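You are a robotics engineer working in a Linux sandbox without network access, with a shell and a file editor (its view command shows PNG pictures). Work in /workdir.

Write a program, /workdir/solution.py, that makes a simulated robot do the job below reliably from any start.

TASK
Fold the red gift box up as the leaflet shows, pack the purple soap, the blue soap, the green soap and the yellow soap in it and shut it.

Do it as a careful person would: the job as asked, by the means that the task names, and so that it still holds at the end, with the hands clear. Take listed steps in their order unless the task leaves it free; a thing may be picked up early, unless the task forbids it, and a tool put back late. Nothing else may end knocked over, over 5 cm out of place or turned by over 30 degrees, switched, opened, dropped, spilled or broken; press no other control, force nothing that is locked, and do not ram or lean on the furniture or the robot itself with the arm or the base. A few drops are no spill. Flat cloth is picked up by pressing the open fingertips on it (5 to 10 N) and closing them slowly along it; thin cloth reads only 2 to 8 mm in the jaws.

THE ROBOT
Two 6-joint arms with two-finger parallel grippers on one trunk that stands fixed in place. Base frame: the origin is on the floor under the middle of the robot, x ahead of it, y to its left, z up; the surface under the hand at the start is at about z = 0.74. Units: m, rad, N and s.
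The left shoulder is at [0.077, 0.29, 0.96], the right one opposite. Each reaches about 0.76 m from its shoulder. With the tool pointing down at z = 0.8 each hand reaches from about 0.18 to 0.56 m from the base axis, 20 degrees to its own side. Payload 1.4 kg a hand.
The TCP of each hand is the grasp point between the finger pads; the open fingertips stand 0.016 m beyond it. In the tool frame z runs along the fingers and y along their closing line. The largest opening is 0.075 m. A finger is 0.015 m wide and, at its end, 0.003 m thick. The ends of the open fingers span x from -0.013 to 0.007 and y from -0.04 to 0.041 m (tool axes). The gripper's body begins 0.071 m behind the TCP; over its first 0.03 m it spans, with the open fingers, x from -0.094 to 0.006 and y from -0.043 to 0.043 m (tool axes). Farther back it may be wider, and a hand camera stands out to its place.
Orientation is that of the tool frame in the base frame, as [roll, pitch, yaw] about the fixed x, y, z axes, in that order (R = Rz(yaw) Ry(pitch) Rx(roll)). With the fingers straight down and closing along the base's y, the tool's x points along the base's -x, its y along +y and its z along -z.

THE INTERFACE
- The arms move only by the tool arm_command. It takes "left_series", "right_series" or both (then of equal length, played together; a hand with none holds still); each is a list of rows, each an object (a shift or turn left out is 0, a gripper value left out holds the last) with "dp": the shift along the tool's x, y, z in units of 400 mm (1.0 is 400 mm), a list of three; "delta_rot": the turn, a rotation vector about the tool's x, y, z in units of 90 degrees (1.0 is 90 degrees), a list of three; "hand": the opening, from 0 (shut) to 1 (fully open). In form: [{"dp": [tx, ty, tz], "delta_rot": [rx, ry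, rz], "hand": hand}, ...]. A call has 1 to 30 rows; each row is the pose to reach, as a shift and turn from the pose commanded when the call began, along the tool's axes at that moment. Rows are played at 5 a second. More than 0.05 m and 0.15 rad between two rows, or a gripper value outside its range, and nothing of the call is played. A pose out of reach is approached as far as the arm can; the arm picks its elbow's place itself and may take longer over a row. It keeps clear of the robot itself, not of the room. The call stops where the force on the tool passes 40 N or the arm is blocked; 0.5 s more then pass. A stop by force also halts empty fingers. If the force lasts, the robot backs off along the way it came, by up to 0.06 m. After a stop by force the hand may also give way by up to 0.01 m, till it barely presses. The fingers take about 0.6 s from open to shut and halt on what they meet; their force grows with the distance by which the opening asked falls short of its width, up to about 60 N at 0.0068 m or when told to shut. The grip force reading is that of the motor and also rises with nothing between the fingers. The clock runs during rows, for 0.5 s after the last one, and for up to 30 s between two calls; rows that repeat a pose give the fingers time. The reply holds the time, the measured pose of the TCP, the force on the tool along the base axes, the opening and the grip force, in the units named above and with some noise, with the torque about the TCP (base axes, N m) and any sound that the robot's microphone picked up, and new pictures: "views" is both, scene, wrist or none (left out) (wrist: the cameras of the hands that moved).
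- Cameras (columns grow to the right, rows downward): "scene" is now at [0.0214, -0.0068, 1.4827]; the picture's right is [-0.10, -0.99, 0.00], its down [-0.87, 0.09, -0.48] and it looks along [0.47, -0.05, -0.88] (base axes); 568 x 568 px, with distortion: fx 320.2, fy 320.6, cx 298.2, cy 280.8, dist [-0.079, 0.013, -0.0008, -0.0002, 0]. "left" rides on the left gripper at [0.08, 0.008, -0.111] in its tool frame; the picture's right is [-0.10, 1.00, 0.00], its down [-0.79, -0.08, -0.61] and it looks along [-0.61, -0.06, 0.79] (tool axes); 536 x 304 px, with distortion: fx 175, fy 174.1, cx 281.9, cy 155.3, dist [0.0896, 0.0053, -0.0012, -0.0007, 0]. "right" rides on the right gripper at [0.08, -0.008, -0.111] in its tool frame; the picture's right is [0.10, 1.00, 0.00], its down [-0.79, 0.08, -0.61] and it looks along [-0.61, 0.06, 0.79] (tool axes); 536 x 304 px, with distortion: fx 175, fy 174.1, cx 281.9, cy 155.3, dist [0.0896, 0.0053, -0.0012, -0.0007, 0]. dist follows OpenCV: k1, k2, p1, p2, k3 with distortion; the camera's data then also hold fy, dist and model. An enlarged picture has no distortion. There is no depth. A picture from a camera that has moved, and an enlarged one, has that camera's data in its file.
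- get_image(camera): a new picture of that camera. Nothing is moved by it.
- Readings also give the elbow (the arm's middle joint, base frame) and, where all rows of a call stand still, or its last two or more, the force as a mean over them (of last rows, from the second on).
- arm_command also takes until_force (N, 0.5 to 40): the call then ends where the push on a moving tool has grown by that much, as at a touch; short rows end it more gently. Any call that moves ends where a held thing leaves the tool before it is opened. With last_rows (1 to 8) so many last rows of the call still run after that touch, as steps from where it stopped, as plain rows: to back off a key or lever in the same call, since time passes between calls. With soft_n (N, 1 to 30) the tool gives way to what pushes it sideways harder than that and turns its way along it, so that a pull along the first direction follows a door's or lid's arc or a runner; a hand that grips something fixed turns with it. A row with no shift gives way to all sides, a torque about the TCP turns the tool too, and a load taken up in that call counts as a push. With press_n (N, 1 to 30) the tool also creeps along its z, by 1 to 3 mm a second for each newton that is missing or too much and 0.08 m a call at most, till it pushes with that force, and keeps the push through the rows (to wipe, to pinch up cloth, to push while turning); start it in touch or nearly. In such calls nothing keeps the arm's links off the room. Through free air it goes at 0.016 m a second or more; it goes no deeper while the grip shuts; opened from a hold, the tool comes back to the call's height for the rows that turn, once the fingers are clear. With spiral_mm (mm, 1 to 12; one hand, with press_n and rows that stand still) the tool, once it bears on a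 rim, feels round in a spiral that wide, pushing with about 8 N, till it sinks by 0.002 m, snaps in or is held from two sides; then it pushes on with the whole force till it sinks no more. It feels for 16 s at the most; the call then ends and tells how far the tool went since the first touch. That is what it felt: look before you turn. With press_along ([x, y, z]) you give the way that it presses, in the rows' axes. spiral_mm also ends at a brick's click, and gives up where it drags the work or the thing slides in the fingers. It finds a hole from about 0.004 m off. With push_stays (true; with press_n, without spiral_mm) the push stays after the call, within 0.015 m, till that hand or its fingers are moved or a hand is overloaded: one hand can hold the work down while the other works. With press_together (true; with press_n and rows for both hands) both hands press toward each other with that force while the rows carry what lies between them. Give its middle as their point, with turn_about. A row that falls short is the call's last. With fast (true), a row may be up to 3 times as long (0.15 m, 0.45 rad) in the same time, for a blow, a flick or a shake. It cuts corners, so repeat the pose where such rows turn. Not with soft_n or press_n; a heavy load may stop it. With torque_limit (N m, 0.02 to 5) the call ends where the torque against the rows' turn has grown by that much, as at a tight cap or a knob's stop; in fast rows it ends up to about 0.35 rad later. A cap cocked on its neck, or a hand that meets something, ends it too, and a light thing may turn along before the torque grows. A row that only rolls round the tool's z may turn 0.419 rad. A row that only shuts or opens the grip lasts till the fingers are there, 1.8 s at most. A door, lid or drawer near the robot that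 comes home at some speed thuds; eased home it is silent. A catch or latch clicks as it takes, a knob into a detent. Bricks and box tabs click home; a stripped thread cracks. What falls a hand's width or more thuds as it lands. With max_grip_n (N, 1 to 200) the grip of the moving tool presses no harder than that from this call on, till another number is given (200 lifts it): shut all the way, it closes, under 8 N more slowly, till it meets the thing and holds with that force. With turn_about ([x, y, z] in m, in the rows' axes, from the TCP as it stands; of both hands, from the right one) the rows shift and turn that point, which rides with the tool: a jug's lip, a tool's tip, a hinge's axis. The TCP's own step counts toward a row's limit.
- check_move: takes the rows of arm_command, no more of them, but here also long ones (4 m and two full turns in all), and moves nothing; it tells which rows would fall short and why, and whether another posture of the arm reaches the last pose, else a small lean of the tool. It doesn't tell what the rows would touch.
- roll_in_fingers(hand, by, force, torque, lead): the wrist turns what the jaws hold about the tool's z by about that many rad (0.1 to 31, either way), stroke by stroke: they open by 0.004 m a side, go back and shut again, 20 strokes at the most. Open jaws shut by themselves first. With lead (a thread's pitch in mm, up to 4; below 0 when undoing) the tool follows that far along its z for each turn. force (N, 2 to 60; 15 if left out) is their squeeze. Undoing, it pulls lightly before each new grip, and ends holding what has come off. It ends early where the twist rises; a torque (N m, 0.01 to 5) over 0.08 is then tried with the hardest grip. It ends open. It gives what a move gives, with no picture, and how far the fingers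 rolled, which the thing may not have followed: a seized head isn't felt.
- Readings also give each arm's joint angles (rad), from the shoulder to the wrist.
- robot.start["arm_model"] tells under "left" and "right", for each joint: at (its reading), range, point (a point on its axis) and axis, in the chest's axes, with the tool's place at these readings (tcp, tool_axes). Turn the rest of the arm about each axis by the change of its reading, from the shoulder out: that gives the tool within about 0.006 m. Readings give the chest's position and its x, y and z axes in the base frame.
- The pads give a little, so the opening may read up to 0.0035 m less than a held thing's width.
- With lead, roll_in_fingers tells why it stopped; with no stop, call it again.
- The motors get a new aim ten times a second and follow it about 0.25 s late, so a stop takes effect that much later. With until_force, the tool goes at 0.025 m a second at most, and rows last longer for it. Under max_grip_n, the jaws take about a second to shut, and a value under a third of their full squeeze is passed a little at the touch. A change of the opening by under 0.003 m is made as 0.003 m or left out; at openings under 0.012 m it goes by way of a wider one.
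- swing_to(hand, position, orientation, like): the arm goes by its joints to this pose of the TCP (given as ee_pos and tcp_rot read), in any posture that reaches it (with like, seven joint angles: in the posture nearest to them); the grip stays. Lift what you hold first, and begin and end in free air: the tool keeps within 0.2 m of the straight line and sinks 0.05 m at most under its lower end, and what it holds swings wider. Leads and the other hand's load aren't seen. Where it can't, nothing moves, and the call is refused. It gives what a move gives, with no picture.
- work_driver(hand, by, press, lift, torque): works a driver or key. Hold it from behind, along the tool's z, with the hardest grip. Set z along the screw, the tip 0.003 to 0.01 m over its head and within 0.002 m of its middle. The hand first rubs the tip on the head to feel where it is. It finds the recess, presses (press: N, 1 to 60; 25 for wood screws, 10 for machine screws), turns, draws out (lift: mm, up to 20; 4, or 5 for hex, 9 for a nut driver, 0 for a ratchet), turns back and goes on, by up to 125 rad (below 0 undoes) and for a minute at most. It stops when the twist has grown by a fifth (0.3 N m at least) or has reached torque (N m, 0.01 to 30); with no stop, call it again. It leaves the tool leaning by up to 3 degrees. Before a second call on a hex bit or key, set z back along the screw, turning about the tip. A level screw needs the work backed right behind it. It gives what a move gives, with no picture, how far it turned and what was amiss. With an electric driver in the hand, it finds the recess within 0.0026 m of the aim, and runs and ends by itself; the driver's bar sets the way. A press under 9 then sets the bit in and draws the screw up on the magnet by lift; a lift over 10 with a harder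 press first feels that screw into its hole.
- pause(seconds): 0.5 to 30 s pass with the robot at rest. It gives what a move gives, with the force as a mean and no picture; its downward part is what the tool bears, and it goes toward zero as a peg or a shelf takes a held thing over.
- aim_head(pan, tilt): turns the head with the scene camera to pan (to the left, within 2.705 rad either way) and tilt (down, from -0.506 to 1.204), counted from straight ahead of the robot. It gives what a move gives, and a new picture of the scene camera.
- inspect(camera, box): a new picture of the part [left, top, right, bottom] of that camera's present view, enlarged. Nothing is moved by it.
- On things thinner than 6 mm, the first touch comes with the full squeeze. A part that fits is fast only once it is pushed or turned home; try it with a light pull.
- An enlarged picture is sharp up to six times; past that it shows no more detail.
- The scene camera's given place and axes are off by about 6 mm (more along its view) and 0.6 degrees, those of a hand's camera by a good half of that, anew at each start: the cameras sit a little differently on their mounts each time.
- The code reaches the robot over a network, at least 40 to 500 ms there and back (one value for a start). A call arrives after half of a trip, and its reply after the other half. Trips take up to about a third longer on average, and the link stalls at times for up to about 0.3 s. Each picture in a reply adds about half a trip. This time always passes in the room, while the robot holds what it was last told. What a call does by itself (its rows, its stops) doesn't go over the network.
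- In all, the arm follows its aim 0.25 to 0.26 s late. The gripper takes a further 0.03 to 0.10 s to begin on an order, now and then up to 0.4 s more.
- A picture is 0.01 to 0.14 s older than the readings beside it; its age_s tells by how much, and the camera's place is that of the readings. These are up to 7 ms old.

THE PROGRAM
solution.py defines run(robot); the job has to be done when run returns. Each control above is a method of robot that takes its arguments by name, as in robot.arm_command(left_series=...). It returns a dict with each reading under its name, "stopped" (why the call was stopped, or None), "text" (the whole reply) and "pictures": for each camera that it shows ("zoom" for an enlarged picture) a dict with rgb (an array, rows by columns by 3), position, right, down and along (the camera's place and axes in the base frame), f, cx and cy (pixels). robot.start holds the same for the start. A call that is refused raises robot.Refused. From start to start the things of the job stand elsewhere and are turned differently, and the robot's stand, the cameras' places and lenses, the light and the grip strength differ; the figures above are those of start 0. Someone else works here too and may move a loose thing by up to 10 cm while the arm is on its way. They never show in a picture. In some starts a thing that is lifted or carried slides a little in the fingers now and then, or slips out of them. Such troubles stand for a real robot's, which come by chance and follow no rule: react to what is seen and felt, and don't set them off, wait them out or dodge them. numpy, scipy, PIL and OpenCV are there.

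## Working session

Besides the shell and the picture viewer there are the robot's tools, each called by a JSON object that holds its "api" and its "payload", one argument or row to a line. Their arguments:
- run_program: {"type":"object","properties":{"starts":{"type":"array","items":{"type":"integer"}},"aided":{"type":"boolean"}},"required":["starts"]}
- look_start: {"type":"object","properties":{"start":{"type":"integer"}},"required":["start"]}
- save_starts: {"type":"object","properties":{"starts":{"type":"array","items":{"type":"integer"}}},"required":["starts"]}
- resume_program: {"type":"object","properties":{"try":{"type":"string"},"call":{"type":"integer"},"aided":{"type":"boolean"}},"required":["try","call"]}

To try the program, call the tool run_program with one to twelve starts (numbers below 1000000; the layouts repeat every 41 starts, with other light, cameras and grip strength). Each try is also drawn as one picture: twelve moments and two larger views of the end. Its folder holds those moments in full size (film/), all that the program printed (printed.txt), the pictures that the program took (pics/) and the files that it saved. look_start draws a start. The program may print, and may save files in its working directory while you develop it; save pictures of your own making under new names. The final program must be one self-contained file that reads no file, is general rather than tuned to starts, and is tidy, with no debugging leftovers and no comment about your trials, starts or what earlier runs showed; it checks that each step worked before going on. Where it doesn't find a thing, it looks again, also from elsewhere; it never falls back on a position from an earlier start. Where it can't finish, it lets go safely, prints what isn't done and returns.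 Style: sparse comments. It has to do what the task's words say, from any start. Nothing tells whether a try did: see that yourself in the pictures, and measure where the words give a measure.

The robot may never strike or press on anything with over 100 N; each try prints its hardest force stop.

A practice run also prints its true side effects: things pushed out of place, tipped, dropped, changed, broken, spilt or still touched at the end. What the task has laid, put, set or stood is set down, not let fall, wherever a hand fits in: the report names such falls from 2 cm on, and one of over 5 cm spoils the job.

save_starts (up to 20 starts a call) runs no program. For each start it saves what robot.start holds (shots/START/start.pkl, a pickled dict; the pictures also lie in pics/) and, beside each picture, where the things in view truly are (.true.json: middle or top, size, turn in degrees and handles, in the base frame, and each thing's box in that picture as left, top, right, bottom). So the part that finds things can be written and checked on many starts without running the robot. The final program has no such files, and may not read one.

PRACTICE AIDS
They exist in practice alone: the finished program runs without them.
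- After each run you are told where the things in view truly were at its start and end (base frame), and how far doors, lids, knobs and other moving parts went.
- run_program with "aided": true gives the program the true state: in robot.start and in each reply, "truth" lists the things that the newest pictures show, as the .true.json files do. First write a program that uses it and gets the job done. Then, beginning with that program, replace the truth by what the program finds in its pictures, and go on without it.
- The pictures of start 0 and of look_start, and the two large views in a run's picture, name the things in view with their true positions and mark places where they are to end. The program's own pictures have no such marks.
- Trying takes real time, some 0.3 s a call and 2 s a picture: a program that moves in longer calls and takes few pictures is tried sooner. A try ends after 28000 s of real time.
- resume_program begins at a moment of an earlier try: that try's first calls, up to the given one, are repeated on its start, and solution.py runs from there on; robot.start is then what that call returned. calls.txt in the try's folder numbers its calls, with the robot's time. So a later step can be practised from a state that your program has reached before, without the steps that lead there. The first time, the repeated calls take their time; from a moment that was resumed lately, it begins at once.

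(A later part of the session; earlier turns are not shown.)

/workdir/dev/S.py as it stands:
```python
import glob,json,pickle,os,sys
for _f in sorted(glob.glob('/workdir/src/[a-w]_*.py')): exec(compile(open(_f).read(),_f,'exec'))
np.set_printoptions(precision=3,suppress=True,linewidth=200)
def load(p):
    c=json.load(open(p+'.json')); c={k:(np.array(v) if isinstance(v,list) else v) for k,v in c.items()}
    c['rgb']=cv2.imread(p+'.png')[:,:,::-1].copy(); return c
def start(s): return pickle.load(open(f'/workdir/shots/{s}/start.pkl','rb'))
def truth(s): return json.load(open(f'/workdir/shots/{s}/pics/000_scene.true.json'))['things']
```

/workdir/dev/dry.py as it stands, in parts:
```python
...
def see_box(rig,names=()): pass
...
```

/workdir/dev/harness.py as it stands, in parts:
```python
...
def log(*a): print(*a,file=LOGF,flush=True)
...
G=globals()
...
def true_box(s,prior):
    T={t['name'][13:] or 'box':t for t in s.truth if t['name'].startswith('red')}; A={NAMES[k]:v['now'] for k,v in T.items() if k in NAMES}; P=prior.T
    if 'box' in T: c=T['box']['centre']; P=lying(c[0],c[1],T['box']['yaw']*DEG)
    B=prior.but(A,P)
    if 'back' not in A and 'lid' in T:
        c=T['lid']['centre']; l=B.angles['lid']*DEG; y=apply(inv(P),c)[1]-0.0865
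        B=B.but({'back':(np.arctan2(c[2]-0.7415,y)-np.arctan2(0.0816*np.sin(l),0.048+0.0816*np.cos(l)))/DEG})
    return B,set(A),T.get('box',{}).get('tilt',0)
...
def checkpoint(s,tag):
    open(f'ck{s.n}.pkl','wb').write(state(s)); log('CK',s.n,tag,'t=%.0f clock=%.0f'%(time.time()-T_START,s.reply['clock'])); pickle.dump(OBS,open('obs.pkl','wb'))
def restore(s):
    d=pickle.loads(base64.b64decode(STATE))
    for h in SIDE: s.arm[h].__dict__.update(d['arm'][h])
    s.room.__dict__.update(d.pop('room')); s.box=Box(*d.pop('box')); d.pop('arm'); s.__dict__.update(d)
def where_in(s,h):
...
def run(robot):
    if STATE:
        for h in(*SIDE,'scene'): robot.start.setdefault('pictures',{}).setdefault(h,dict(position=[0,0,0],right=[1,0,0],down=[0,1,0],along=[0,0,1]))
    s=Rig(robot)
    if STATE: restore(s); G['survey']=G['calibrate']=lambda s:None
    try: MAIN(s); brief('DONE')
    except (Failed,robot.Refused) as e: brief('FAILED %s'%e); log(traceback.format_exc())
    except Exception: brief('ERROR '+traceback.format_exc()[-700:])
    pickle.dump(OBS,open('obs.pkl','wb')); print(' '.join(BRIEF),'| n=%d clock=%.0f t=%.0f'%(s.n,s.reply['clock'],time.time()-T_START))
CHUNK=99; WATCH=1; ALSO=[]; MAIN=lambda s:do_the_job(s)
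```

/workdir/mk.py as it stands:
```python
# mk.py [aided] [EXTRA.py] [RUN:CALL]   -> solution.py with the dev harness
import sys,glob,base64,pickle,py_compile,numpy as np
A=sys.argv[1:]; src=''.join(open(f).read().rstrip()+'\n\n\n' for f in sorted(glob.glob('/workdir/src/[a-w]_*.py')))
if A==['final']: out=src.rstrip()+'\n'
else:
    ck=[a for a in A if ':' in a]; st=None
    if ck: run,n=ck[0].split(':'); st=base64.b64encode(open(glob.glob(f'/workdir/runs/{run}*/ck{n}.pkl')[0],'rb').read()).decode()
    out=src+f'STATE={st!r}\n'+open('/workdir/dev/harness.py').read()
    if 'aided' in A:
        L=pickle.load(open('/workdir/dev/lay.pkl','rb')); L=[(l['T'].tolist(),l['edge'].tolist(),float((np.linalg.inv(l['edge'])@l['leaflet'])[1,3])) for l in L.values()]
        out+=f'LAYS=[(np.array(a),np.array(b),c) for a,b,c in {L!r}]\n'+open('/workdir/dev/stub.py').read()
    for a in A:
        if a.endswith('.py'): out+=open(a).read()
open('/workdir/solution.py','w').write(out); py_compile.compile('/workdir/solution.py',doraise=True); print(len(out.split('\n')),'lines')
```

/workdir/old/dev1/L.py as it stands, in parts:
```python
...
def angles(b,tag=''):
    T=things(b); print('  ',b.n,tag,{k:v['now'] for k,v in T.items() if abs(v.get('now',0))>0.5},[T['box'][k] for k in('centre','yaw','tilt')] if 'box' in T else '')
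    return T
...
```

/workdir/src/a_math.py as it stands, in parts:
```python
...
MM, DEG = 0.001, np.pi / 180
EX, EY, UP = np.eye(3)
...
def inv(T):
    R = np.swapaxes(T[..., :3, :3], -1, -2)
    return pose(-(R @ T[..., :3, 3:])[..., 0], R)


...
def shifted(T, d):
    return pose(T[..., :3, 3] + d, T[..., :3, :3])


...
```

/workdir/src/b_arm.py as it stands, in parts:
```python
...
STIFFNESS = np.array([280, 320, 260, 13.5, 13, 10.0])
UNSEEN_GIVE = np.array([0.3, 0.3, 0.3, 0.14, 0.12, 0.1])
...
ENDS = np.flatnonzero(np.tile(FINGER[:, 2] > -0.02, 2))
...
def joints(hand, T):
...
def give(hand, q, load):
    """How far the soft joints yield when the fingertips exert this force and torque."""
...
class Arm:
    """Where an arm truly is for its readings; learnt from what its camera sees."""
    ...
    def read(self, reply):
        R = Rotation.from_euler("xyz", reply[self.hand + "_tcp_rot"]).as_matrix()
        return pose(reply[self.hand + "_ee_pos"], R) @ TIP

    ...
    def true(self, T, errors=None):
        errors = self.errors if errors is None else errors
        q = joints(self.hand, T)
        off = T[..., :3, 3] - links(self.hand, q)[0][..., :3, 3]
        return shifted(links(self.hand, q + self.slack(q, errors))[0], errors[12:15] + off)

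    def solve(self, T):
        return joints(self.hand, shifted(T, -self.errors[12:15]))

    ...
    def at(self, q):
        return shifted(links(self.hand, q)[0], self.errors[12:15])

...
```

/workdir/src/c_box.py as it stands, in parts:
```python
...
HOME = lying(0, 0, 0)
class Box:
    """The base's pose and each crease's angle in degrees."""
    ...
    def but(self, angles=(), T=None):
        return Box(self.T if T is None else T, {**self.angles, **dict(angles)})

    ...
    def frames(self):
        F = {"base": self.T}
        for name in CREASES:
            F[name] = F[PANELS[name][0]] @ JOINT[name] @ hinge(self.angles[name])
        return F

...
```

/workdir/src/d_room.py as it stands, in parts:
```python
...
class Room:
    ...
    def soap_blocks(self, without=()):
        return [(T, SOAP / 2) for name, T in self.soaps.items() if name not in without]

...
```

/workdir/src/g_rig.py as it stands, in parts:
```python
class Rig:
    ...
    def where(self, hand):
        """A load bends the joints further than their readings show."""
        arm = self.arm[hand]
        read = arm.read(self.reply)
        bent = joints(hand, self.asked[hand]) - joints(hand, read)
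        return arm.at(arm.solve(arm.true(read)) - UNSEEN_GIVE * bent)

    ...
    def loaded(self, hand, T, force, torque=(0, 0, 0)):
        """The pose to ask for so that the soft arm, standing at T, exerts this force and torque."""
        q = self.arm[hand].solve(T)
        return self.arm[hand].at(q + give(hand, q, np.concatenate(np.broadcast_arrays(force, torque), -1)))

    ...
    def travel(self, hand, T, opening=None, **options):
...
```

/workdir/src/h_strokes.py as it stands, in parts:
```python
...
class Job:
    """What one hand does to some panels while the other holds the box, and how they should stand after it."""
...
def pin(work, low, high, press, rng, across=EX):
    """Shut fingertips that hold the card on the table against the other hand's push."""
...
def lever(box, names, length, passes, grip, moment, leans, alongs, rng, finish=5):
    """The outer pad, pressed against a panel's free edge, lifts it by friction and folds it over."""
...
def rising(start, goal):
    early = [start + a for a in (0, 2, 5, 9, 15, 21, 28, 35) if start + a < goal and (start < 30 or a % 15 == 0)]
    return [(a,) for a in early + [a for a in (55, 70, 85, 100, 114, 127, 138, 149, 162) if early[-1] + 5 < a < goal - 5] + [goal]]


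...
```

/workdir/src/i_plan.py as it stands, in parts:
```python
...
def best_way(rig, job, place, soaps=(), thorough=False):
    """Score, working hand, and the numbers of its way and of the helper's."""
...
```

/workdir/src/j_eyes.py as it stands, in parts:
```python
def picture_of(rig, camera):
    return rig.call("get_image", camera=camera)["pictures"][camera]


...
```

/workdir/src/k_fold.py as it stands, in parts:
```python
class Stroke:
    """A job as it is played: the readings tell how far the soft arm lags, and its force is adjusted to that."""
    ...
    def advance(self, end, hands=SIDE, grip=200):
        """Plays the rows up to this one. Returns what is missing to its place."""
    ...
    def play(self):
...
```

```bash
cd /workdir && cat > dev/t30.py <<'E'
import re,sys,glob
for f in sorted(glob.glob(f'runs/{sys.argv[1]}_*/log.txt')):
    job=None; out=[]
    for l in open(f):
        if l.startswith('  job'): out.append([re.sub(r'\s+',' ',l.split('|')[0][6:]).strip()])
        elif 'table' in l and out: out[-1].append('Fz'+re.search(r'F\[\S+ \S+ (\S+)\]',l)[1])
        elif ' held ' in l and out: out[-1].append('%s>%s;'%re.search(r'plan (\S+) true (\S+)',l).groups())
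    for o in out:
        if o[0].startswith('side'): print(f.split('/')[1][4:],' '.join(o)[:170])
E
python dev/t30.py 070; grep -v "^CK\|^plan\|carry\|off\|##" runs/070_start0/log.txt | cut -c1-150 | sed -n '8,36p'
```

```text
start0 side+ left z [-0.14 0. -0.99] x [0. 1. 0.] p [109. 0.] Fz11 21>19; Fz14 42>48;
start0 side- right z [ 0.12 -0.5 -0.86] x [ 0.1 0.9 -0.5] p [-109. 35.] Fz17 21>15; Fz9 42>32; 42>36; 42>38; 42>38;
start1 side+ left z [-0.14 0. -0.99] x [0. 1. 0.] p [109. 0.] Fz2 21>0; Fz12 21>14; Fz13 42>34; 42>38; 42>37; 42>37;
start1 side- right z [ 0.14 0.17 -0.98] x [-0. 1. 0.2] p [-109. 35.] Fz8 21>15; Fz12 42>0; Fz12 42>0; Fz11 42>0; Fz10 42>1;
start1 side- right z [ 0.14 0.17 -0.98] x [-0. 1. 0.2] p [-109. 35.] Fz8 21>17; Fz8 42>2; Fz8 42>6; 42>6; 42>6;
start1 side- right z [ 0.12 -0.5 -0.86] x [ 0.1 0.9 -0.5] p [-115. 0.] Fz17 41>32; 41>34; 41>35; 41>37;
start14 side- right z [ 0.13 -0.34 -0.93] x [ 0. 0.9 -0.3] p [-109. -35.] Fz20 21>0; Fz13 21>1; Fz12 21>19; Fz11 42>43;
start14 side+ left z [-0.13 0.34 -0.93] x [0. 0.9 0.3] p [109. -35.] Fz5 21>0; Fz8 21>0; Fz9 21>0; Fz13 21>0; 21>0; 21>0; 21>0; Fz14 42>0;
start14 side+ left z [-0.13 0.34 -0.93] x [0. 0.9 0.3] p [109. -35.] Fz10 21>18; Fz9 42>35; 42>37;
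start16 side+ left z [-0.14 0. -0.99] x [0. 1. 0.] p [109. -35.] Fz8 21>20; Fz11 42>44;
start16 side- right z [ 0.11 -0.64 -0.76] x [ 0.1 0.8 -0.6] p [-109. -35.] Fz32
start16 side- right z [ 0.11 -0.64 -0.76] x [ 0.1 0.8 -0.6] p [-109. -35.]
start16 side- right z [ 0.11 -0.64 -0.76] x [ 0.1 0.8 -0.6] p [-109. -35.]
start16 side- right z [ 0.11 -0.64 -0.76] x [ 0.1 0.8 -0.6] p [-109. -35.]
start26 side- left z [ 0.14 -0.17 -0.98] x [ 0. 1. -0.2] p [-109. -35.] Fz9 21>17; Fz8 42>41;
start26 side+ left z [-0.14 0.17 -0.98] x [0. 1. 0.2] p [109. 35.] Fz25 21>20;
start26 side+ left z [-0.14 0.17 -0.98] x [0. 1. 0.2] p [114. 0.] Fz26 44>39;
start3 side+ left z [-0.12 0.5 -0.86] x [0.1 0.9 0.5] p [109. 0.] Fz8 21>0; Fz11 21>0; Fz13 21>0; Fz14 21>0;
start3 side+ left z [-0.12 0.5 -0.86] x [0.1 0.9 0.5] p [109. 0.] Fz9 21>0; Fz13 21>0; Fz13 21>0; Fz12 21>0;
start3 side+ left z [-0.12 0.5 -0.86] x [0.1 0.9 0.5] p [109. 0.] Fz11 21>0; Fz14 21>0; Fz14 21>0; Fz13 21>0;
start3 side+ left z [-0.13 0.34 -0.93] x [0. 0.9 0.3] p [109. 0.] Fz11 21>0; Fz14 21>0; Fz14 21>0; Fz15 21>0;
start4 side- right z [ 0.12 -0.5 -0.86] x [ 0.1 0.9 -0.5] p [-109. -35.] Fz14 21>-0; Fz16 21>0; Fz18 21>0; Fz16 21>0;
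start4 side- right z [ 0.13 -0.34 -0.93] x [ 0. 0.9 -0.3] p [-109. 0.] Fz14 21>0; Fz11 21>0; Fz14 21>0; Fz12 21>0;
start4 side- right z [ 0.13 -0.34 -0.93] x [ 0. 0.9 -0.3] p [-109. 0.] Fz14 21>0; Fz15 21>0; Fz16 21>0; Fz15 21>0;
start4 side- right z [ 0.12 -0.5 -0.86] x [ 0.1 0.9 -0.5] p [-109. 0.] Fz21 21>0; Fz20 21>0; Fz18 21>0; Fz20 21>0;
start9 side+ left z [-0.13 0.34 -0.93] x [0. 0.9 0.3] p [109. -35.] Fz7 21>0; Fz8 21>19; Fz8 42>32; 42>38; 42>97; 42>108;
start9 side- right z [ 0.12 -0.5 -0.86] x [ 0.1 0.9 -0.5] p [-109. 0.] Fz16 21>18; Fz14 42>31; 42>34; 42>35; 42>35;
   drag_blank 140,28,-29 -> 145,56,-35
  box 85 144,53,-28 moved [-1.  3.] 7.0 tilt 0 
  job side+ left z [-0.14  0.   -0.99] x [0. 1. 0.] p [109.   0.] | pin [-37.  13.] [ 0.47 -0.36 -0.81] from 0
     89 4  plan 0  e[0 0 3] L[0 0 0] x[0 0 0] F[1 0 0] | e[2 -3 7] F[-2 -3 18]
     90 6 table plan 0  e[5 -2 0] L[0 0 -6] x[0 0 0] F[1 -1 11] | e[2 -2 7] F[-1 0 25]
     92 17 held plan 21 true 19 d [0. 0.] e[9 -3 -3] L[-14 0 1] x[0 0 0] F[15 -1 -4] | e[3 -1 6] F[-10 -1 24]
     93 24  plan 7  e[0 -1 0] L[0 0 0] x[0 0 0] F[1 1 0] | e[2 -3 7] F[-1 -1 25]
     94 26 table plan 7  e[2 -2 2] L[0 0 -6] x[0 1 -1] F[1 -2 14] | e[2 -3 7] F[-2 1 24]
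     96 39 held plan 42 true 48 d [-1. -0.] e[2 -3 0] L[-10 0 -1] x[0 0 0] F[9 -2 2] | e[2 -1 6] F[-7 -1 24]
     98 40  plan 55 true 73 d [-1. -0.] e[-6 -2 2] L[-8 0 0] x[-1 2 -3] F[8 -1 3] | e[2 -1 6] F[-3 0 24]
     100 40  plan 55 true 78 d [-1. -0.] e[-15 0 3] L[-8 0 0] x[-1 3 -6] F[7 -2 1] | e[1 -2 7] F[-5 2 23]
     102 40  plan 55 true 74 d [-1. -0.] e[-13 -1 2] L[-8 0 0] x[2 3 -6] F[5 -1 0] | e[2 -2 7] F[-2 3 24]
     104 40  plan 55 true 66 d [-1. -0.] e[-6 0 -1] L[-8 0 0] x[4 2 -4] F[-2 0 -3] | e[2 -1 7] F[0 1 25]
     106 41  plan 70 true 65 d [-1. -0.] e[7 2 0] L[-6 0 1] x[6 1 2] F[4 -1 0] | e[0 -1 7] F[1 2 26]
     108 41  plan 70 true 65 d [-1. -0.] e[7 2 0] L[-6 0 1] x[4 1 -1] F[6 -1 2] | e[0 -1 7] F[2 2 27]
     110 41  plan 70 true 66 d [-1. -0.] e[7 1 -1] L[-6 0 1] x[3 1 -4] F[5 -1 3] | e[1 -2 7] F[1 2 26]
     112 41  plan 70 true 71 d [-1. -0.] e[2 1 0] L[-6 0 1] x[2 1 -3] F[3 0 2] | e[2 -2 7] F[-1 -1 24]
     114 42  plan 85 true 100 d [-1. -0.] e[-6 1 0] L[-8 0 0] x[1 1 -4] F[7 0 -2] | e[1 -3 7] F[-2 2 25]
     116 42  plan 85 true 100 d [-1. -0.] e[-7 1 1] L[-8 0 0] x[3 0 -1] F[5 0 -2] | e[2 -1 6] F[-1 -1 25]
     118 42  plan 85 true 98 d [-1. -0.] e[-6 1 2] L[-8 0 0] x[4 -1 0] F[4 0 -2] | e[1 -1 7] F[1 1 26]
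     120 42  plan 85 true 96 d [-1. -0.] e[-5 1 1] L[-8 0 0] x[5 -1 -1] F[4 0 0] | e[0 -2 7] F[0 1 25]
     122 43  plan 100 true 97 d [-1. -0.] e[5 0 0] L[-8 0 -2] x[5 -1 -2] F[5 1 3] | e[1 -2 7] F[1 1 25]
     124 44  plan 114 true 105 d [-1. -0.] e[9 -1 -3] L[-7 0 -4] x[4 0 -2] F[7 0 4] | e[1 -2 7] F[1 0 25]
     126 44  plan 114 true 109 d [-1. -0.] e[7 0 -2] L[-7 0 -4] x[3 -1 0] F[4 0 0] | e[1 -2 7] F[0 0 26]
     128 44  plan 114 true 112 d [-1. -0.] e[5 -1 -2] L[-7 0 -4] x[3 -1 2] F[6 1 -1] | e[1 -1 6] F[-1 -2 24]
     130 45  plan 127 true 121 d [-1. -0.] e[7 -1 0] L[-6 0 -6] x[2 -2 4] F[8 1 0] | e[0 -1 7] F[0 -3 25]
     132 45  plan 127 true 126 d [-1. -0.] e[4 -1 0] L[-6 0 -6] x[1 -1 3] F[5 1 0] | e[2 -2 7] F[-2 -1 24]
     134 46  plan 138 true 136 d [-1. -0.] e[3 -2 1] L[-5 0 -8] x[1 0 2] F[8 1 6] | e[2 -2 6] F[-2 1 26]
     136 47  plan 149 true 142 d [-1. -0.] e[5 -1 4] L[-3 0 -10] x[0 0 0] F[5 1 15] | e[1 -2 7] F[-1 1 24]
```

```bash
cd /workdir && python - <<'E'
p='dev/harness.py'; s=open(p).read()
s=s.replace("    pickle.dump(OBS,open('obs.pkl','wb')); print(","""    pickle.dump(OBS,open('obs.pkl','wb'))
    if LOOK_AWAY:
        try: s.robot.aim_head(pan=2.6,tilt=-0.4)
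        except Exception: pass
    print(""").replace("CHUNK=99;","CHUNK=99; LOOK_AWAY=True;")
open(p,'w').write(s)
E
grep "^CK" runs/070_start26/log.txt | head -7
cat > dev/x_seat.py <<'E'
def variant(s,name,lean,tilt,length=48.2):
    G['TILTS']=(tilt,); rng=np.random.default_rng(0); box=s.box.but(T=HOME)
    work=lever(box,[name],length,[rising(0,16)],13,lambda a:0.3,((lean,0),),(-35,0,35),rng,2)
    job=Job(work,pin(work,(-50,-55),(50,55),20,rng,box.frames[name][:3,1]),[name],{})
    sc,h,a,b=best_way(s,job,s.box.place,s.room.soap_blocks(),True)
    return Stroke(s,job,h,a,b) if h else None
def MAIN(s):
    name='side-'; out=s.box.frames[name][:3,0]; i=lambda v:' '.join('%.1f'%x for x in v); B=np.array([out,np.cross(UP,out),UP])
    for lean,tilt in((8,0),(8,30),(8,-30),(1,0),(1,30),(18,0),(-6,0),(-6,30)):
        k=variant(s,name,lean,tilt)
        if not k: log('none',lean,tilt); continue
        h,o=k.hand,k.helper; log('VAR',lean,tilt,h,k.poses[h][8][:3,2].round(2))
        for who in(o,h): s.travel(who,k.poses[who][0],k.openings[who][0])
        k.advance(5); miss=k.advance(7); lift=-(miss[2]+0.002); T=shifted(k.poses[h][8],lift*UP); at=T[:3,3]+out*0.025; tq=lambda F:np.cross(at-T[:3,3],F)
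        raw=lambda:i(B@(s.arm[h].true(s.arm[h].read(s.reply))-T)[:3,3]*1e3)+' F '+i(B@s.reply[h+'_force'])
        for R in(4,8,11,14,17,20):
            F=-6*UP-R*out; s.play({h:[s.loaded(h,T,F,tq(F))]*2}); log('   R',R,raw())
            if (s.where(h)-T)[:3,3]@out<-0.012: break
        s.play({h:[shifted(s.where(h),0.01*UP),k.poses[h][2]]})
        s.play({h:[k.poses[h][2]],o:[k.poses[o][1]]}); see_box(s)
E
python mk.py aided dev/x_seat.py 070_start26:$(grep "^CK.*side-" runs/070_start26/log.txt | head -1 | cut -d' ' -f2)
```

```text
CK 39 carry t=123 clock=76
CK 48 carry t=154 clock=108
CK 57 carry t=177 clock=129
CK 66 carry t=199 clock=149
CK 75 before side- t=219 clock=168
CK 126 tow_box t=320 clock=242
CK 131 before side+ t=341 clock=263
2028 lines
```

{"api": "resume_program", "payload": {
  "try": "070_start26",
  "call": 75,
  "aided": true
}}

```text
start 26: the program ran to its end; ended at 302 s after 77 calls; force stops 0; side effects: none; picture: runs/071_start26/film.png
truly, at the start (base frame, m): red gift box middle [0.345, 0.168, 0.741], turned 169.0 degrees; soap middle [0.288, 0.456, 0.75], turned -57.0 degrees; red gift box inside top [0.345, 0.166, 0.743], turned 169.0 degrees; soap middle [0.395, 0.471, 0.75], turned 144.0 degrees; soap middle [0.395, 0.575, 0.75], turned -58.0 degrees; soap middle [0.527, 0.494, 0.75], turned -169.0 degrees; red gift box back wall middle [0.325, 0.059, 0.741], turned to -0.0 degrees (shut 90.0, open 0.0); red gift box lid middle [0.305, -0.045, 0.741], turned to 0.0 degrees (shut 90.0, open 0.0); red gift box right back ear middle [0.211, 0.081, 0.741], turned to 0.0 degrees (shut 90.0, open 0.0); red gift box right lid wing middle [0.201, -0.028, 0.741], turned to 0.0 degrees (shut 90.0,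 open 0.0); red gift box left lid wing middle [0.408, -0.068, 0.741], turned to 0.0 degrees (shut 90.0, open 0.0); red gift box lid flap middle [0.286, -0.144, 0.741], turned to 0.0 degrees (shut 90.0, open 0.0); red gift box right side middle [0.231, 0.189, 0.741], turned to 0.0 degrees (shut 90.0, open 0.0); red gift box left back ear middle [0.438, 0.038, 0.741], turned to 0.0 degrees (shut 90.0, open 0.0); red gift box left side middle [0.459, 0.146, 0.741], turned to 0.0 degrees (shut 90.0, open 0.0); red gift box front wall middle [0.366, 0.276, 0.741], turned to -0.0 degrees (shut 90.0, open 0.0)
truly, at the end (base frame, m): red gift box middle [0.315, 0.172, 0.741], turned 171.0 degrees; soap middle [0.273, 0.524, 0.75], turned -90.0 degrees; red gift box inside top [0.315, 0.17, 0.743], turned 171.0 degrees; soap middle [0.295, 0.622, 0.75], turned -150.0 degrees; soap middle [0.372, 0.576, 0.75], turned -120.0 degrees; soap middle [0.52, 0.521, 0.75], turned -180.0 degrees; red gift box left side middle [0.429, 0.154, 0.742], turned to 0.0 degrees (shut 90.0, open 0.0); red gift box left front ear middle [0.446, 0.265, 0.742], turned to 0.3 degrees (shut 90.0, open 0.0); red gift box front wall middle [0.332, 0.282, 0.742], turned to 0.3 degrees (shut 90.0, open 0.0); red gift box back wall middle [0.298, 0.063, 0.741], turned to 0.0 degrees (shut 90.0, open 0.0); red gift box wall top middle [0.336, 0.309, 0.742], turned to -0.0 degrees (shut 90.0, open 0.0); red gift box right side middle [0.201, 0.19, 0.742], turned to 0.5 degrees (shut 90.0, open 0.0); red gift box left back ear middle [0.412, 0.045, 0.742], turned to 0.7 degrees (shut 90.0, open 0.0); red gift box inner wall middle [0.34, 0.335, 0.742], turned to -0.0 degrees (shut 90.0, open 0.0); red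 gift box right front ear middle [0.218, 0.301, 0.742], turned to 0.3 degrees (shut 90.0, open 0.0); red gift box right back ear middle [0.184, 0.081, 0.742], turned to 0.4 degrees (shut 90.0, open 0.0)
truly, parts that move: red gift box back wall turns from 90 (shut) to 0 (open) degrees: -0 at the start, -0 to 0.2 on the way, 0 at the end; red gift box lid turns from 90 (shut) to 0 (open) degrees: 0 at the start, -0.2 to 0 on the way, -0.1 at the end; red gift box right back ear turns from 90 (shut) to 0 (open) degrees: 0 at the start, 0 to 0.4 on the way, 0.4 at the end; red gift box right lid wing turns from 90 (shut) to 0 (open) degrees: 0 at the start, 0 to 0 on the way, 0 at the end; red gift box left lid wing turns from 90 (shut) to 0 (open) degrees: 0 at the start, 0 to 0 on the way, -0 at the end; red gift box lid flap turns from 90 (shut) to 0 (open) degrees: 0 at the start, 0 to 0 on the way, 0 at the end; red gift box right side turns from 90 (shut) to 0 (open) degrees: 0 at the start, 0 to 0.5 on the way, 0.5 at the end; red gift box left back ear turns from 90 (shut) to 0 (open) degrees: 0 at the start, 0 to 0.7 on the way, 0.7 at the end
solution.py:949: RuntimeWarning: Mean of empty slice.
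  pushes = work.loads[:, :, :3].mean(0) * [1, 1, 0]
  ret = um.true_divide(
DONE | n=151 clock=298 t=251
```

```bash
cd /workdir; grep -v "^     " runs/071*/log.txt | cut -c1-150
```

```text
VAR 8 0 left [-0.14  0.03 -0.99]
   R 4 1.1 1.2 -2.0 F 4.0 0.7 4.8
   R 8 -4.9 1.4 -1.7 F 8.1 1.4 6.0
   R 11 -7.7 1.1 -2.2 F 11.1 0.6 4.6
   R 14 -9.5 1.6 -2.8 F 9.5 0.6 3.4
   R 17 -11.7 2.1 -2.9 F 12.8 0.0 6.4
   R 20 -13.4 2.7 -2.9 F 15.0 0.4 5.7
  box 88 143,168,-10 moved [2. 0.] 1.0 tilt 0 side- 1
none 8 30
VAR 8 -30 left [-0.21 -0.47 -0.86]
   R 4 0.8 2.6 -1.8 F 5.7 0.4 5.8
   R 8 -4.7 2.9 -2.4 F 5.0 1.0 8.0
   R 11 -8.3 3.3 -2.5 F 9.3 0.4 5.0
   R 14 -10.2 3.3 -3.3 F 14.6 0.6 4.6
   R 17 -11.4 3.3 -3.4 F 11.5 -0.3 7.2
   R 20 -14.7 3.5 -3.0 F 19.9 0.3 7.8
  box 101 140,168,-10 moved [3. 1.] 0.0 tilt 0 
VAR 1 0 left [-0.02  0.   -1.  ]
   R 4 -4.8 0.6 -0.5 F 8.4 1.8 4.9
   R 8 -7.0 0.8 -1.1 F 10.1 -0.2 5.4
   R 11 -9.7 1.4 -2.3 F 10.6 -1.2 3.6
   R 14 -11.5 1.6 -2.9 F 15.7 -0.7 4.1
   R 17 -18.0 2.5 -3.1 F 13.2 0.8 6.7
   R 20 -23.0 2.2 -3.6 F 14.1 1.4 8.9
  box 115 131,171,-10 moved [ 9. -1.] 0.0 tilt 0 
VAR 1 30 left [-0.1  -0.49 -0.87]
   R 4 -3.3 2.1 -2.2 F 6.5 2.0 5.6
   R 8 -7.5 2.1 -3.3 F 8.2 1.5 7.1
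   R 11 -9.1 2.0 -3.7 F 11.9 0.5 5.2
   R 14 -11.7 2.4 -3.9 F 13.8 1.0 6.8
   R 17 -13.1 2.3 -4.3 F 14.9 1.1 6.0
   R 20 -18.8 1.9 -4.3 F 18.3 2.8 6.5
  box 128 124,172,-10 moved [7. 0.] 0.0 tilt 0 side- 1 be- 1
VAR 18 0 left [-0.3   0.05 -0.95]
   R 4 3.2 1.0 -1.5 F 0.0 1.3 6.0
   R 8 -4.4 1.4 -0.1 F 8.8 1.0 4.0
   R 11 -5.5 1.7 -0.5 F 7.7 -0.0 4.9
   R 14 -8.3 1.2 -0.9 F 10.4 0.8 4.1
   R 17 -11.1 2.1 -0.5 F 16.5 0.1 4.0
   R 20 -16.7 3.6 0.2 F 19.7 2.0 3.1
  box 141 116,174,-9 moved [ 8. -1.] 1.0 tilt 0 side- 1 be- 1
VAR -6 0 left [ 0.1  -0.02 -0.99]
   R 4 -1.8 -0.3 -1.4 F 6.1 0.2 3.3
   R 8 -16.1 -0.1 -3.1 F 7.4 -0.4 7.8
   R 11 -34.7 -0.3 -4.3 F 4.6 0.2 7.3
  box 151 115,172,-9 moved [1. 2.] 0.0 tilt 0 be- 1
none -6 30
## DONE
```

```bash
cd /workdir && sed -i 's/CHUNK=99; LOOK_AWAY=True;/CHUNK=99; LOOK_AWAY=False;/' dev/harness.py && cat > dev/x_seat.py <<'E'
def variant(s,name,lean,tilt,length=48.2):
    G['TILTS']=tilt; rng=np.random.default_rng(0); box=s.box.but(T=HOME)
    work=lever(box,[name],length,[rising(0,16)],13,lambda a:0.3,((lean,0),),(-35,0,35),rng,2)
    if not len(work.poses): return
    job=Job(work,pin(work,(-50,-55),(50,55),20,rng,box.frames[name][:3,1]),[name],{})
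    sc,h,a,b=best_way(s,job,s.box.place,s.room.soap_blocks(),True)
    return Stroke(s,job,h,a,b) if h else None
def MAIN(s):
    name='side+'; out=s.box.frames[name][:3,0]; i=lambda v:' '.join('%.1f'%x for x in v); B=np.array([out,np.cross(UP,out),UP])
    for lean,tilt in((8,(-30,)),(8,(30,)),(16,(-20,)),(16,(20,)),(8,(-10,0,10)),(16,(-10,0,10))):
        k=variant(s,name,lean,tilt)
        if not k: log('none',lean,tilt); continue
        h,o=k.hand,k.helper; log('VAR',lean,tilt,h,(s.box.T[:3,:3].T@k.poses[h][8][:3,2]).round(2),(s.box.T[:3,:3].T@k.poses[h][8][:3,0]).round(2))
        for who in(o,h): s.travel(who,k.poses[who][0],k.openings[who][0])
        k.advance(5); miss=k.advance(7); lift=-(miss[2]+0.002); T=shifted(k.poses[h][8],lift*UP); at=T[:3,3]+out*0.025; tq=lambda F:np.cross(at-T[:3,3],F)
        raw=lambda:i(B@(s.arm[h].true(s.arm[h].read(s.reply))-T)[:3,3]*1e3)+' F '+i(B@s.reply[h+'_force'])
        log('   lift %.1f'%(lift*1e3),raw())
        for R,f,z in((7,6,0),(14,6,0),(14,3,0),(14,0,0),(14,-1,1.5),(14,-2,3),(14,-3,6),(14,-3,10)):
            F=-f*UP-R*out; s.play({h:[s.loaded(h,shifted(T,z*MM*UP),F,tq(F))]*2}); t=''
            if z>=3: picture_of(s,h); t='%.1f'%true_box(s,s.box)[0].angles[name]
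            log('   R',R,f,z,raw(),t)
            if (s.where(h)-T)[:3,3]@out<-0.016: break
        s.play({h:[T,k.poses[h][3],k.poses[h][2]]})
        s.play({h:[k.poses[h][2]],o:[k.poses[o][1]]}); see_box(s)
E
python mk.py aided dev/x_seat.py 070_start3:70
```

```text
2032 lines
```

{"api": "resume_program", "payload": {
  "try": "070_start3",
  "call": 70,
  "aided": true
}}

```text
start 3: the program ran to its end; ended at 259 s after 54 calls; force stops 0; side effects: none; picture: runs/072_start3/film.png
truly, at the start (base frame, m): red gift box middle [0.348, -0.137, 0.741], turned 138.0 degrees; soap middle [0.435, 0.138, 0.75], turned 17.0 degrees; red gift box inside top [0.347, -0.138, 0.743], turned 138.0 degrees; soap middle [0.589, 0.2, 0.75], turned -35.0 degrees; soap middle [0.651, -0.002, 0.75], turned 58.0 degrees; soap middle [0.754, 0.157, 0.75], turned -9.0 degrees; red gift box right side middle [0.263, -0.059, 0.741], turned to 0.0 degrees (shut 90.0, open 0.0); red gift box back wall middle [0.274, -0.219, 0.741], turned to -0.0 degrees (shut 90.0, open 0.0); red gift box right front ear middle [0.338, 0.024, 0.741], turned to -0.0 degrees (shut 90.0, open 0.0); red gift box front wall middle [0.423, -0.055, 0.741], turned to -0.0 degrees (shut 90.0, open 0.0); red gift box right back ear middle [0.189, -0.141, 0.741], turned to 0.0 degrees (shut 90.0, open 0.0); red gift box wall top middle [0.441, -0.035, 0.741], turned to -0.0 degrees (shut 90.0, open 0.0); red gift box left side middle [0.434, -0.215, 0.741], turned to 0.0 degrees (shut 90.0, open 0.0); red gift box inner wall middle [0.459, -0.015, 0.741], turned to 0.0 degrees (shut 90.0, open 0.0); red gift box left back ear middle [0.36, -0.296, 0.741], turned to 0.0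 degrees (shut 90.0, open 0.0); red gift box left front ear middle [0.509, -0.132, 0.741], turned to -0.0 degrees (shut 90.0, open 0.0)
truly, at the end (base frame, m): red gift box middle [0.347, -0.143, 0.742], turned 141.0 degrees; soap middle [0.604, 0.321, 0.75], turned 30.0 degrees; red gift box inside top [0.346, -0.144, 0.743], turned 141.0 degrees; soap middle [0.533, 0.257, 0.75], turned -60.0 degrees; soap middle [0.651, -0.002, 0.75], turned 58.0 degrees; soap middle [0.754, 0.157, 0.75], turned -9.0 degrees; red gift box right side middle [0.258, -0.069, 0.741], turned to -0.0 degrees (shut 90.0, open 0.0); red gift box front wall middle [0.417, -0.057, 0.742], turned to 0.1 degrees (shut 90.0, open 0.0); red gift box right front ear middle [0.329, 0.018, 0.742], turned to 0.0 degrees (shut 90.0, open 0.0); red gift box left side middle [0.437, -0.216, 0.742], turned to 0.2 degrees (shut 90.0, open 0.0); red gift box left front ear middle [0.508, -0.129, 0.742], turned to 0.1 degrees (shut 90.0, open 0.0); red gift box wall top middle [0.435, -0.036, 0.742], turned to 0.0 degrees (shut 90.0, open 0.0); red gift box inner wall middle [0.452, -0.015, 0.742], turned to -0.0 degrees (shut 90.0, open 0.0); red gift box back wall middle [0.277, -0.228, 0.742], turned to 0.0 degrees (shut 90.0, open 0.0); red gift box right back ear middle [0.188, -0.155, 0.742], turned to 0.3 degrees (shut 90.0, open 0.0); red gift box left back ear middle [0.367, -0.301, 0.742], turned to 0.3 degrees (shut 90.0, open 0.0)
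truly, parts that move: red gift box right side turns from 90 (shut) to 0 (open) degrees: 0 at the start, 0 to 11.2 on the way, -0 at the end; red gift box back wall turns from 90 (shut) to 0 (open) degrees: -0 at the start, -0 to 0.1 on the way, 0 at the end; red gift box right front ear turns from 90 (shut) to 0 (open) degrees: -0 at the start, -0 to -0 on the way, 0 at the end; red gift box front wall turns from 90 (shut) to 0 (open) degrees: -0 at the start, -0 to 0.1 on the way, 0.1 at the end; red gift box right back ear turns from 90 (shut) to 0 (open) degrees: 0 at the start, 0 to 0.3 on the way, 0.3 at the end; red gift box wall top turns from 90 (shut) to 0 (open) degrees: -0 at the start, -0 to -0 on the way, 0 at the end; red gift box left side turns from 90 (shut) to 0 (open) degrees: 0 at the start, 0 to 0.2 on the way, 0.2 at the end; red gift box inner wall turns from 90 (shut) to 0 (open) degrees: 0 at the start, 0 to 0 on the way, -0 at the end
!118:stop DONE | n=124 clock=258 t=203
```

```bash
cd /workdir; grep -v "^     " runs/072*/log.txt | cut -c1-150
```

```text
VAR 8 (-30,) left [-0.12  0.5  -0.86] [-0.07 -0.87 -0.5 ]
   lift 0.7 11.1 -1.5 -1.7 F -0.8 -1.0 14.0
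   R 7 6 0 -3.9 -4.3 0.1 F 2.9 -0.7 5.5 
   R 14 6 0 -9.3 -6.9 0.9 F 12.7 -2.2 1.8 
   R 14 3 0 -10.8 -5.9 1.3 F 10.3 -0.3 0.6 
   R 14 0 0 -14.0 -3.8 3.5 F 17.2 -1.5 0.1 
   R 14 -1 1.5 -14.2 -3.4 4.6 F 10.0 -1.5 -2.5 
   R 14 -2 3 -14.8 -2.7 7.2 F 12.8 -0.5 -2.5 5.9
   R 14 -3 6 -15.3 -2.3 10.1 F 11.9 -0.9 -3.2 9.3
   R 14 -3 10 -70.6 4.6 38.3 F -1.1 0.8 -2.5 0.0
  box 88 184,148,4 moved [-8.  2.] 0.0 tilt 0 
VAR 8 (30,) left [-0.12  0.5  -0.86] [0.07 0.87 0.5 ]
   lift -3.4 9.8 -4.1 -1.4 F 1.7 -1.9 9.4
   R 7 6 0 -1.3 -5.4 -1.0 F 10.4 -4.5 12.1 
   R 14 6 0 -6.9 -7.4 -0.6 F 15.4 -4.5 6.9 
   R 14 3 0 -7.2 -6.1 0.3 F 13.3 -4.1 5.2 
   R 14 0 0 -8.9 -5.2 1.0 F 13.5 -2.2 0.1 
   R 14 -1 1.5 -9.6 -4.9 2.5 F 8.1 -1.4 -2.1 
   R 14 -2 3 -10.6 -4.2 4.2 F 5.8 -3.7 -3.8 2.7
   R 14 -3 6 -11.5 -3.5 7.5 F 10.0 -1.2 -3.3 6.5
   R 14 -3 10 -12.0 -3.6 11.7 F 12.7 -1.2 -2.7 11.2
  box 106 190,146,5 moved [-6.  3.] 1.0 tilt 0 
VAR 16 (-20,) left [-0.26  0.34 -0.9 ] [-0.09 -0.94 -0.33]
   lift 1.2 11.7 -1.9 -2.2 F 2.6 -0.2 19.4
   R 7 6 0 -2.4 -3.3 1.2 F 5.9 0.1 2.9 
   R 14 6 0 -8.1 -4.4 1.9 F 8.4 0.0 2.3 
   R 14 3 0 -9.7 -3.7 3.1 F 12.9 -1.5 0.1 
   R 14 0 0 -11.2 -3.2 4.4 F 11.0 -1.1 -3.2 
   R 14 -1 1.5 -11.7 -2.9 5.4 F 10.7 -0.7 -3.3 
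   R 14 -2 3 -12.7 -2.3 8.5 F 11.3 -2.5 -3.8 6.3
  ! 118 stopped in row 2 (left hand): the arm was blocked (hand on something outside); the commanded pose is now the measured one
   R 14 -3 6 -1.8 -2.8 7.1 F 1.5 -0.0 -1.0 -0.0
   R 14 -3 10 -83.0 8.1 61.3 F 0.9 0.3 -0.1 -0.0
  box 124 196,144,6 moved [-6.  3.] 1.0 tilt 0 
none 16 (20,)
none 8 (-10, 0, 10)
none 16 (-10, 0, 10)
## DONE
```

```bash
cd /workdir
cat > dev/t31.py <<'E'
exec(open('/workdir/dev/S.py').read())
import glob
rows=[]
for f in sorted(glob.glob('/workdir/runs/070_*/raw.pkl')):
    R=pickle.load(open(f,'rb')); st=f.split('/')[-2][9:]
    line=''; last=None
    for r in R:
        n=r['job'][0]
        if not r['true'] or n not in r['true'][1] or r['plan'][n]<50: continue
        if n!=last and line: print(line); line=''
        if not line: line=f'{st} {n} {r["hand"][0]}:'
        last=n; h=r['hand']; d=r['h'][h]; a=Arm.__new__(Arm); a.hand=h; a.errors=d['errors']
        q=a.solve(a.true(d['read'])); bent=joints(h,d['asked'])-joints(h,d['read']); B=Box(r['true'][0],{**r['plan'],**r['true'][1]}); F=B.frames[n]
        # force from deflection
        J=np.array([give(h,q,np.r_[e,0,0,0])*STIFFNESS for e in np.eye(3)]).T; f_=np.linalg.lstsq(J/np.sqrt(STIFFNESS)[:,None],bent*np.sqrt(STIFFNESS),rcond=None)[0]
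        tip=lambda q:(inv(F)@a.at(q)@np.array([0,0,0,1.]))[:3]*1e3
        P=Box(r['box'],r['plan']).frames[n]; g=(inv(P)@d['goal'])[:3,3]*1e3
        rows.append((st,n,h,r['plan'][n],r['true'][1][n],*(tip(q)-g),*(tip(q-UNSEEN_GIVE*bent)-tip(q)),f_@F[:3,2],f_@F[:3,0]))
        if n.startswith('side') and r['plan'][n]>120 or 'ear' in n and r['plan'][n]>135: line+=' %.0f>%.0f(%.0f;%.0f,%.0f)'%(r['plan'][n],r['true'][1][n],f_@F[:3,2],rows[-1][7],rows[-1][7]+rows[-1][10])
    print(line)
A=np.array([r[3:] for r in rows if r[1].startswith('side')]); 
for lo,hi in((50,70),(70,90),(90,110),(110,125),(125,135),(135,142),(142,150),(150,156),(156,170)):
    k=(A[:,1]>=lo)&(A[:,1]<hi); print(lo,hi,k.sum(),'push %.1f+-%.1f radial %.1f | raw pen %.1f+-%.1f corr %.1f+-%.1f | r err %.1f+-%.1f'%(A[k,8].mean(),A[k,8].std(),A[k,9].mean(),A[k,4].mean(),A[k,4].std(),(A[k,4]+A[k,7]).mean(),(A[k,4]+A[k,7]).std(),(A[k,2]+A[k,5]).mean(),(A[k,2]+A[k,5]).std()))
E
python dev/t31.py | cut -c1-230; grep -h "  ! " runs/070_*/log.txt | cut -c1-110
```

```text
0 side+ l: 127>121(6;1,-2) 127>126(6;-0,-3) 138>136(9;1,-2) 149>142(15;2,-0) 149>147(16;2,-1) 157>154(20;2,-1) 157>160(15;1,-1) 157>160(12;1,-1) 157>160(9;1,-1)
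0 side- r: 127>19(0;42,42) 138>19(-1;42,43) 149>19(-3;41,41) 149>19(-3;43,43) 157>19(-2;41,41) 157>19(-0;42,42) 157>19(1;43,43)
0 front ear+ l: 145>143(1;4,3) 145>142(0;3,3)
0 front ear- l: 145>-1(0;28,28) 145>-1(1;28,28)
1 side+ l: 127>133(5;-2,-4) 138>138(10;-1,-4) 138>141(12;-1,-4) 149>148(18;-1,-5) 149>159(18;-5,-8) 157>161(21;-2,-5) 157>161(21;-1,-5) 157>161(21;-1,-5) 157>161(21;-2,-6)
1 side- r: 127>6(1;22,21) 127>6(-0;24,24) 138>6(0;18,18) 149>6(-1;16,16) 149>6(-0;17,17) 157>6(-1;14,14) 157>6(1;14,14) 157>6(1;15,15) 127>121(5;5,2) 138>134(7;4,0) 149>137(11;7,3) 149>139(13;7,2) 149>141(14;6,2) 149>143(14;6,2) 1
1 front ear+ l: 145>151(1;-2,-3) 145>150(0;-2,-2) 145>148(0;-2,-2)
1 front ear- r: 145>142(1;3,3)
14 side- r: 127>121(4;5,2) 138>133(4;4,2) 149>139(9;7,4) 149>141(11;6,3) 157>147(21;7,3) 157>153(18;4,1) 157>158(6;3,1) 157>155(5;4,1)
14 side+ l: 127>129(6;1,-1) 138>135(8;3,0) 149>136(9;6,2) 149>137(9;6,3) 149>138(11;6,1) 149>139(12;6,0) 157>141(16;8,2) 157>143(18;8,1) 157>145(19;7,-0) 157>145(19;7,-0)
14 front ear+ l: 145>147(1;2,1) 145>145(0;1,1)
14 front ear- r: 145>145(0;1,1) 145>144(-0;1,1)
16 side+ l: 127>131(5;-1,-3) 138>135(7;1,-1) 149>138(10;4,1) 149>140(12;4,0) 149>142(13;4,-0) 149>143(14;4,-0) 157>145(19;6,1) 157>148(21;6,-0) 157>152(20;4,-2) 157>159(17;2,-3)
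26 side- l: 127>112(4;7,4) 127>121(3;6,3) 138>132(4;5,2) 149>136(8;8,5) 149>139(9;8,5) 157>143(13;9,5) 157>146(15;10,5) 157>147(15;11,6) 157>148(14;11,6)
26 side+ l: 127>121(4;1,-1) 138>134(5;1,-1) 149>137(8;3,2) 149>138(9;3,2) 149>140(9;3,1) 149>140(10;3,1) 157>143(16;5,2) 157>147(19;4,1) 157>150(19;4,0) 157>155(15;2,-1)
26 front ear+ l: 145>148(1;2,2) 145>146(-0;2,3) 145>144(0;2,2)
26 front ear- l: 145>149(0;-1,-1) 145>148(-0;-1,-1)


9 side+ l: 127>128(5;0,-2) 138>136(7;1,-1) 138>137(8;1,-2) 149>140(12;4,0) 149>144(14;3,-1) 149>146(15;3,-1) 149>148(16;3,-2) 157>152(18;5,-0) 157>152(20;5,-0) 157>152(20;5,-0) 157>152(20;6,-0)
9 side- r: 127>119(6;6,2) 138>133(6;5,2) 149>136(10;9,5) 149>138(11;9,5) 157>140(16;11,6) 157>142(15;11,5) 157>143(14;12,6) 157>143(13;13,7)
9 front ear+ l: 145>6(3;5,5) 145>6(4;5,5) 145>6(4;6,5) 145>6(4;6,5)
9 front ear- l: 145>138(1;0,0) 145>136(-1;0,0)
50 70 18 push 2.5+-2.3 radial -1.6 | raw pen 0.4+-2.4 corr -1.5+-2.3 | r err 0.3+-1.8
70 90 32 push 3.5+-1.6 radial -2.1 | raw pen 3.2+-2.5 corr 0.8+-2.8 | r err 0.8+-2.7
90 110 36 push 4.3+-1.8 radial -1.2 | raw pen 1.7+-3.0 corr -1.2+-3.0 | r err -0.5+-4.8
110 125 16 push 4.7+-1.2 radial 0.3 | raw pen 1.9+-3.0 corr -1.2+-3.0 | r err -1.2+-5.0
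125 135 10 push 5.4+-1.0 radial -0.6 | raw pen 1.7+-2.5 corr -0.8+-2.3 | r err -2.5+-1.7
135 142 31 push 10.5+-2.5 radial -3.0 | raw pen 4.6+-3.0 corr 1.4+-2.5 | r err -7.5+-4.7
142 150 24 push 16.5+-2.4 radial -2.3 | raw pen 6.6+-3.4 corr 1.8+-3.0 | r err -8.4+-4.4
150 156 9 push 17.5+-4.8 radial 0.1 | raw pen 4.2+-1.3 corr -0.2+-0.9 | r err -6.1+-2.7
156 170 13 push 14.2+-5.9 radial 1.8 | raw pen 0.5+-2.5 corr -2.8+-2.8 | r err -3.2+-3.5
  ! 65 heard: thud
  ! 74 heard: thud
  ! 63 heard: thud
  ! 77 stopped in row 11 (right hand): the force on the tool passed its limit at 40 N (the readings are from a
  ! 86 stopped in row 9 (right hand): the force on the tool passed its limit at 40 N (the readings are from af
  ! 146 stopped in row 9 (right hand): the force on the tool passed its limit at 40 N (the readings are from a
  ! 156 stopped in row 2 (right hand): the force on the tool passed its limit at 44 N (the readings are from a
  ! 166 stopped in row 2 (right hand): the force on the tool passed its limit at 43 N (the readings are from a
  ! 176 stopped in row 2 (right hand): the force on the tool passed its limit at 47 N (the readings are from a
  ! 177 stopped in row 2 (right hand): the force on the tool passed its limit at 42 N (the readings are from a
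  ! 141 stopped in row 2 (left hand): the force on the tool passed its limit at 40 N (the readings are from af
```

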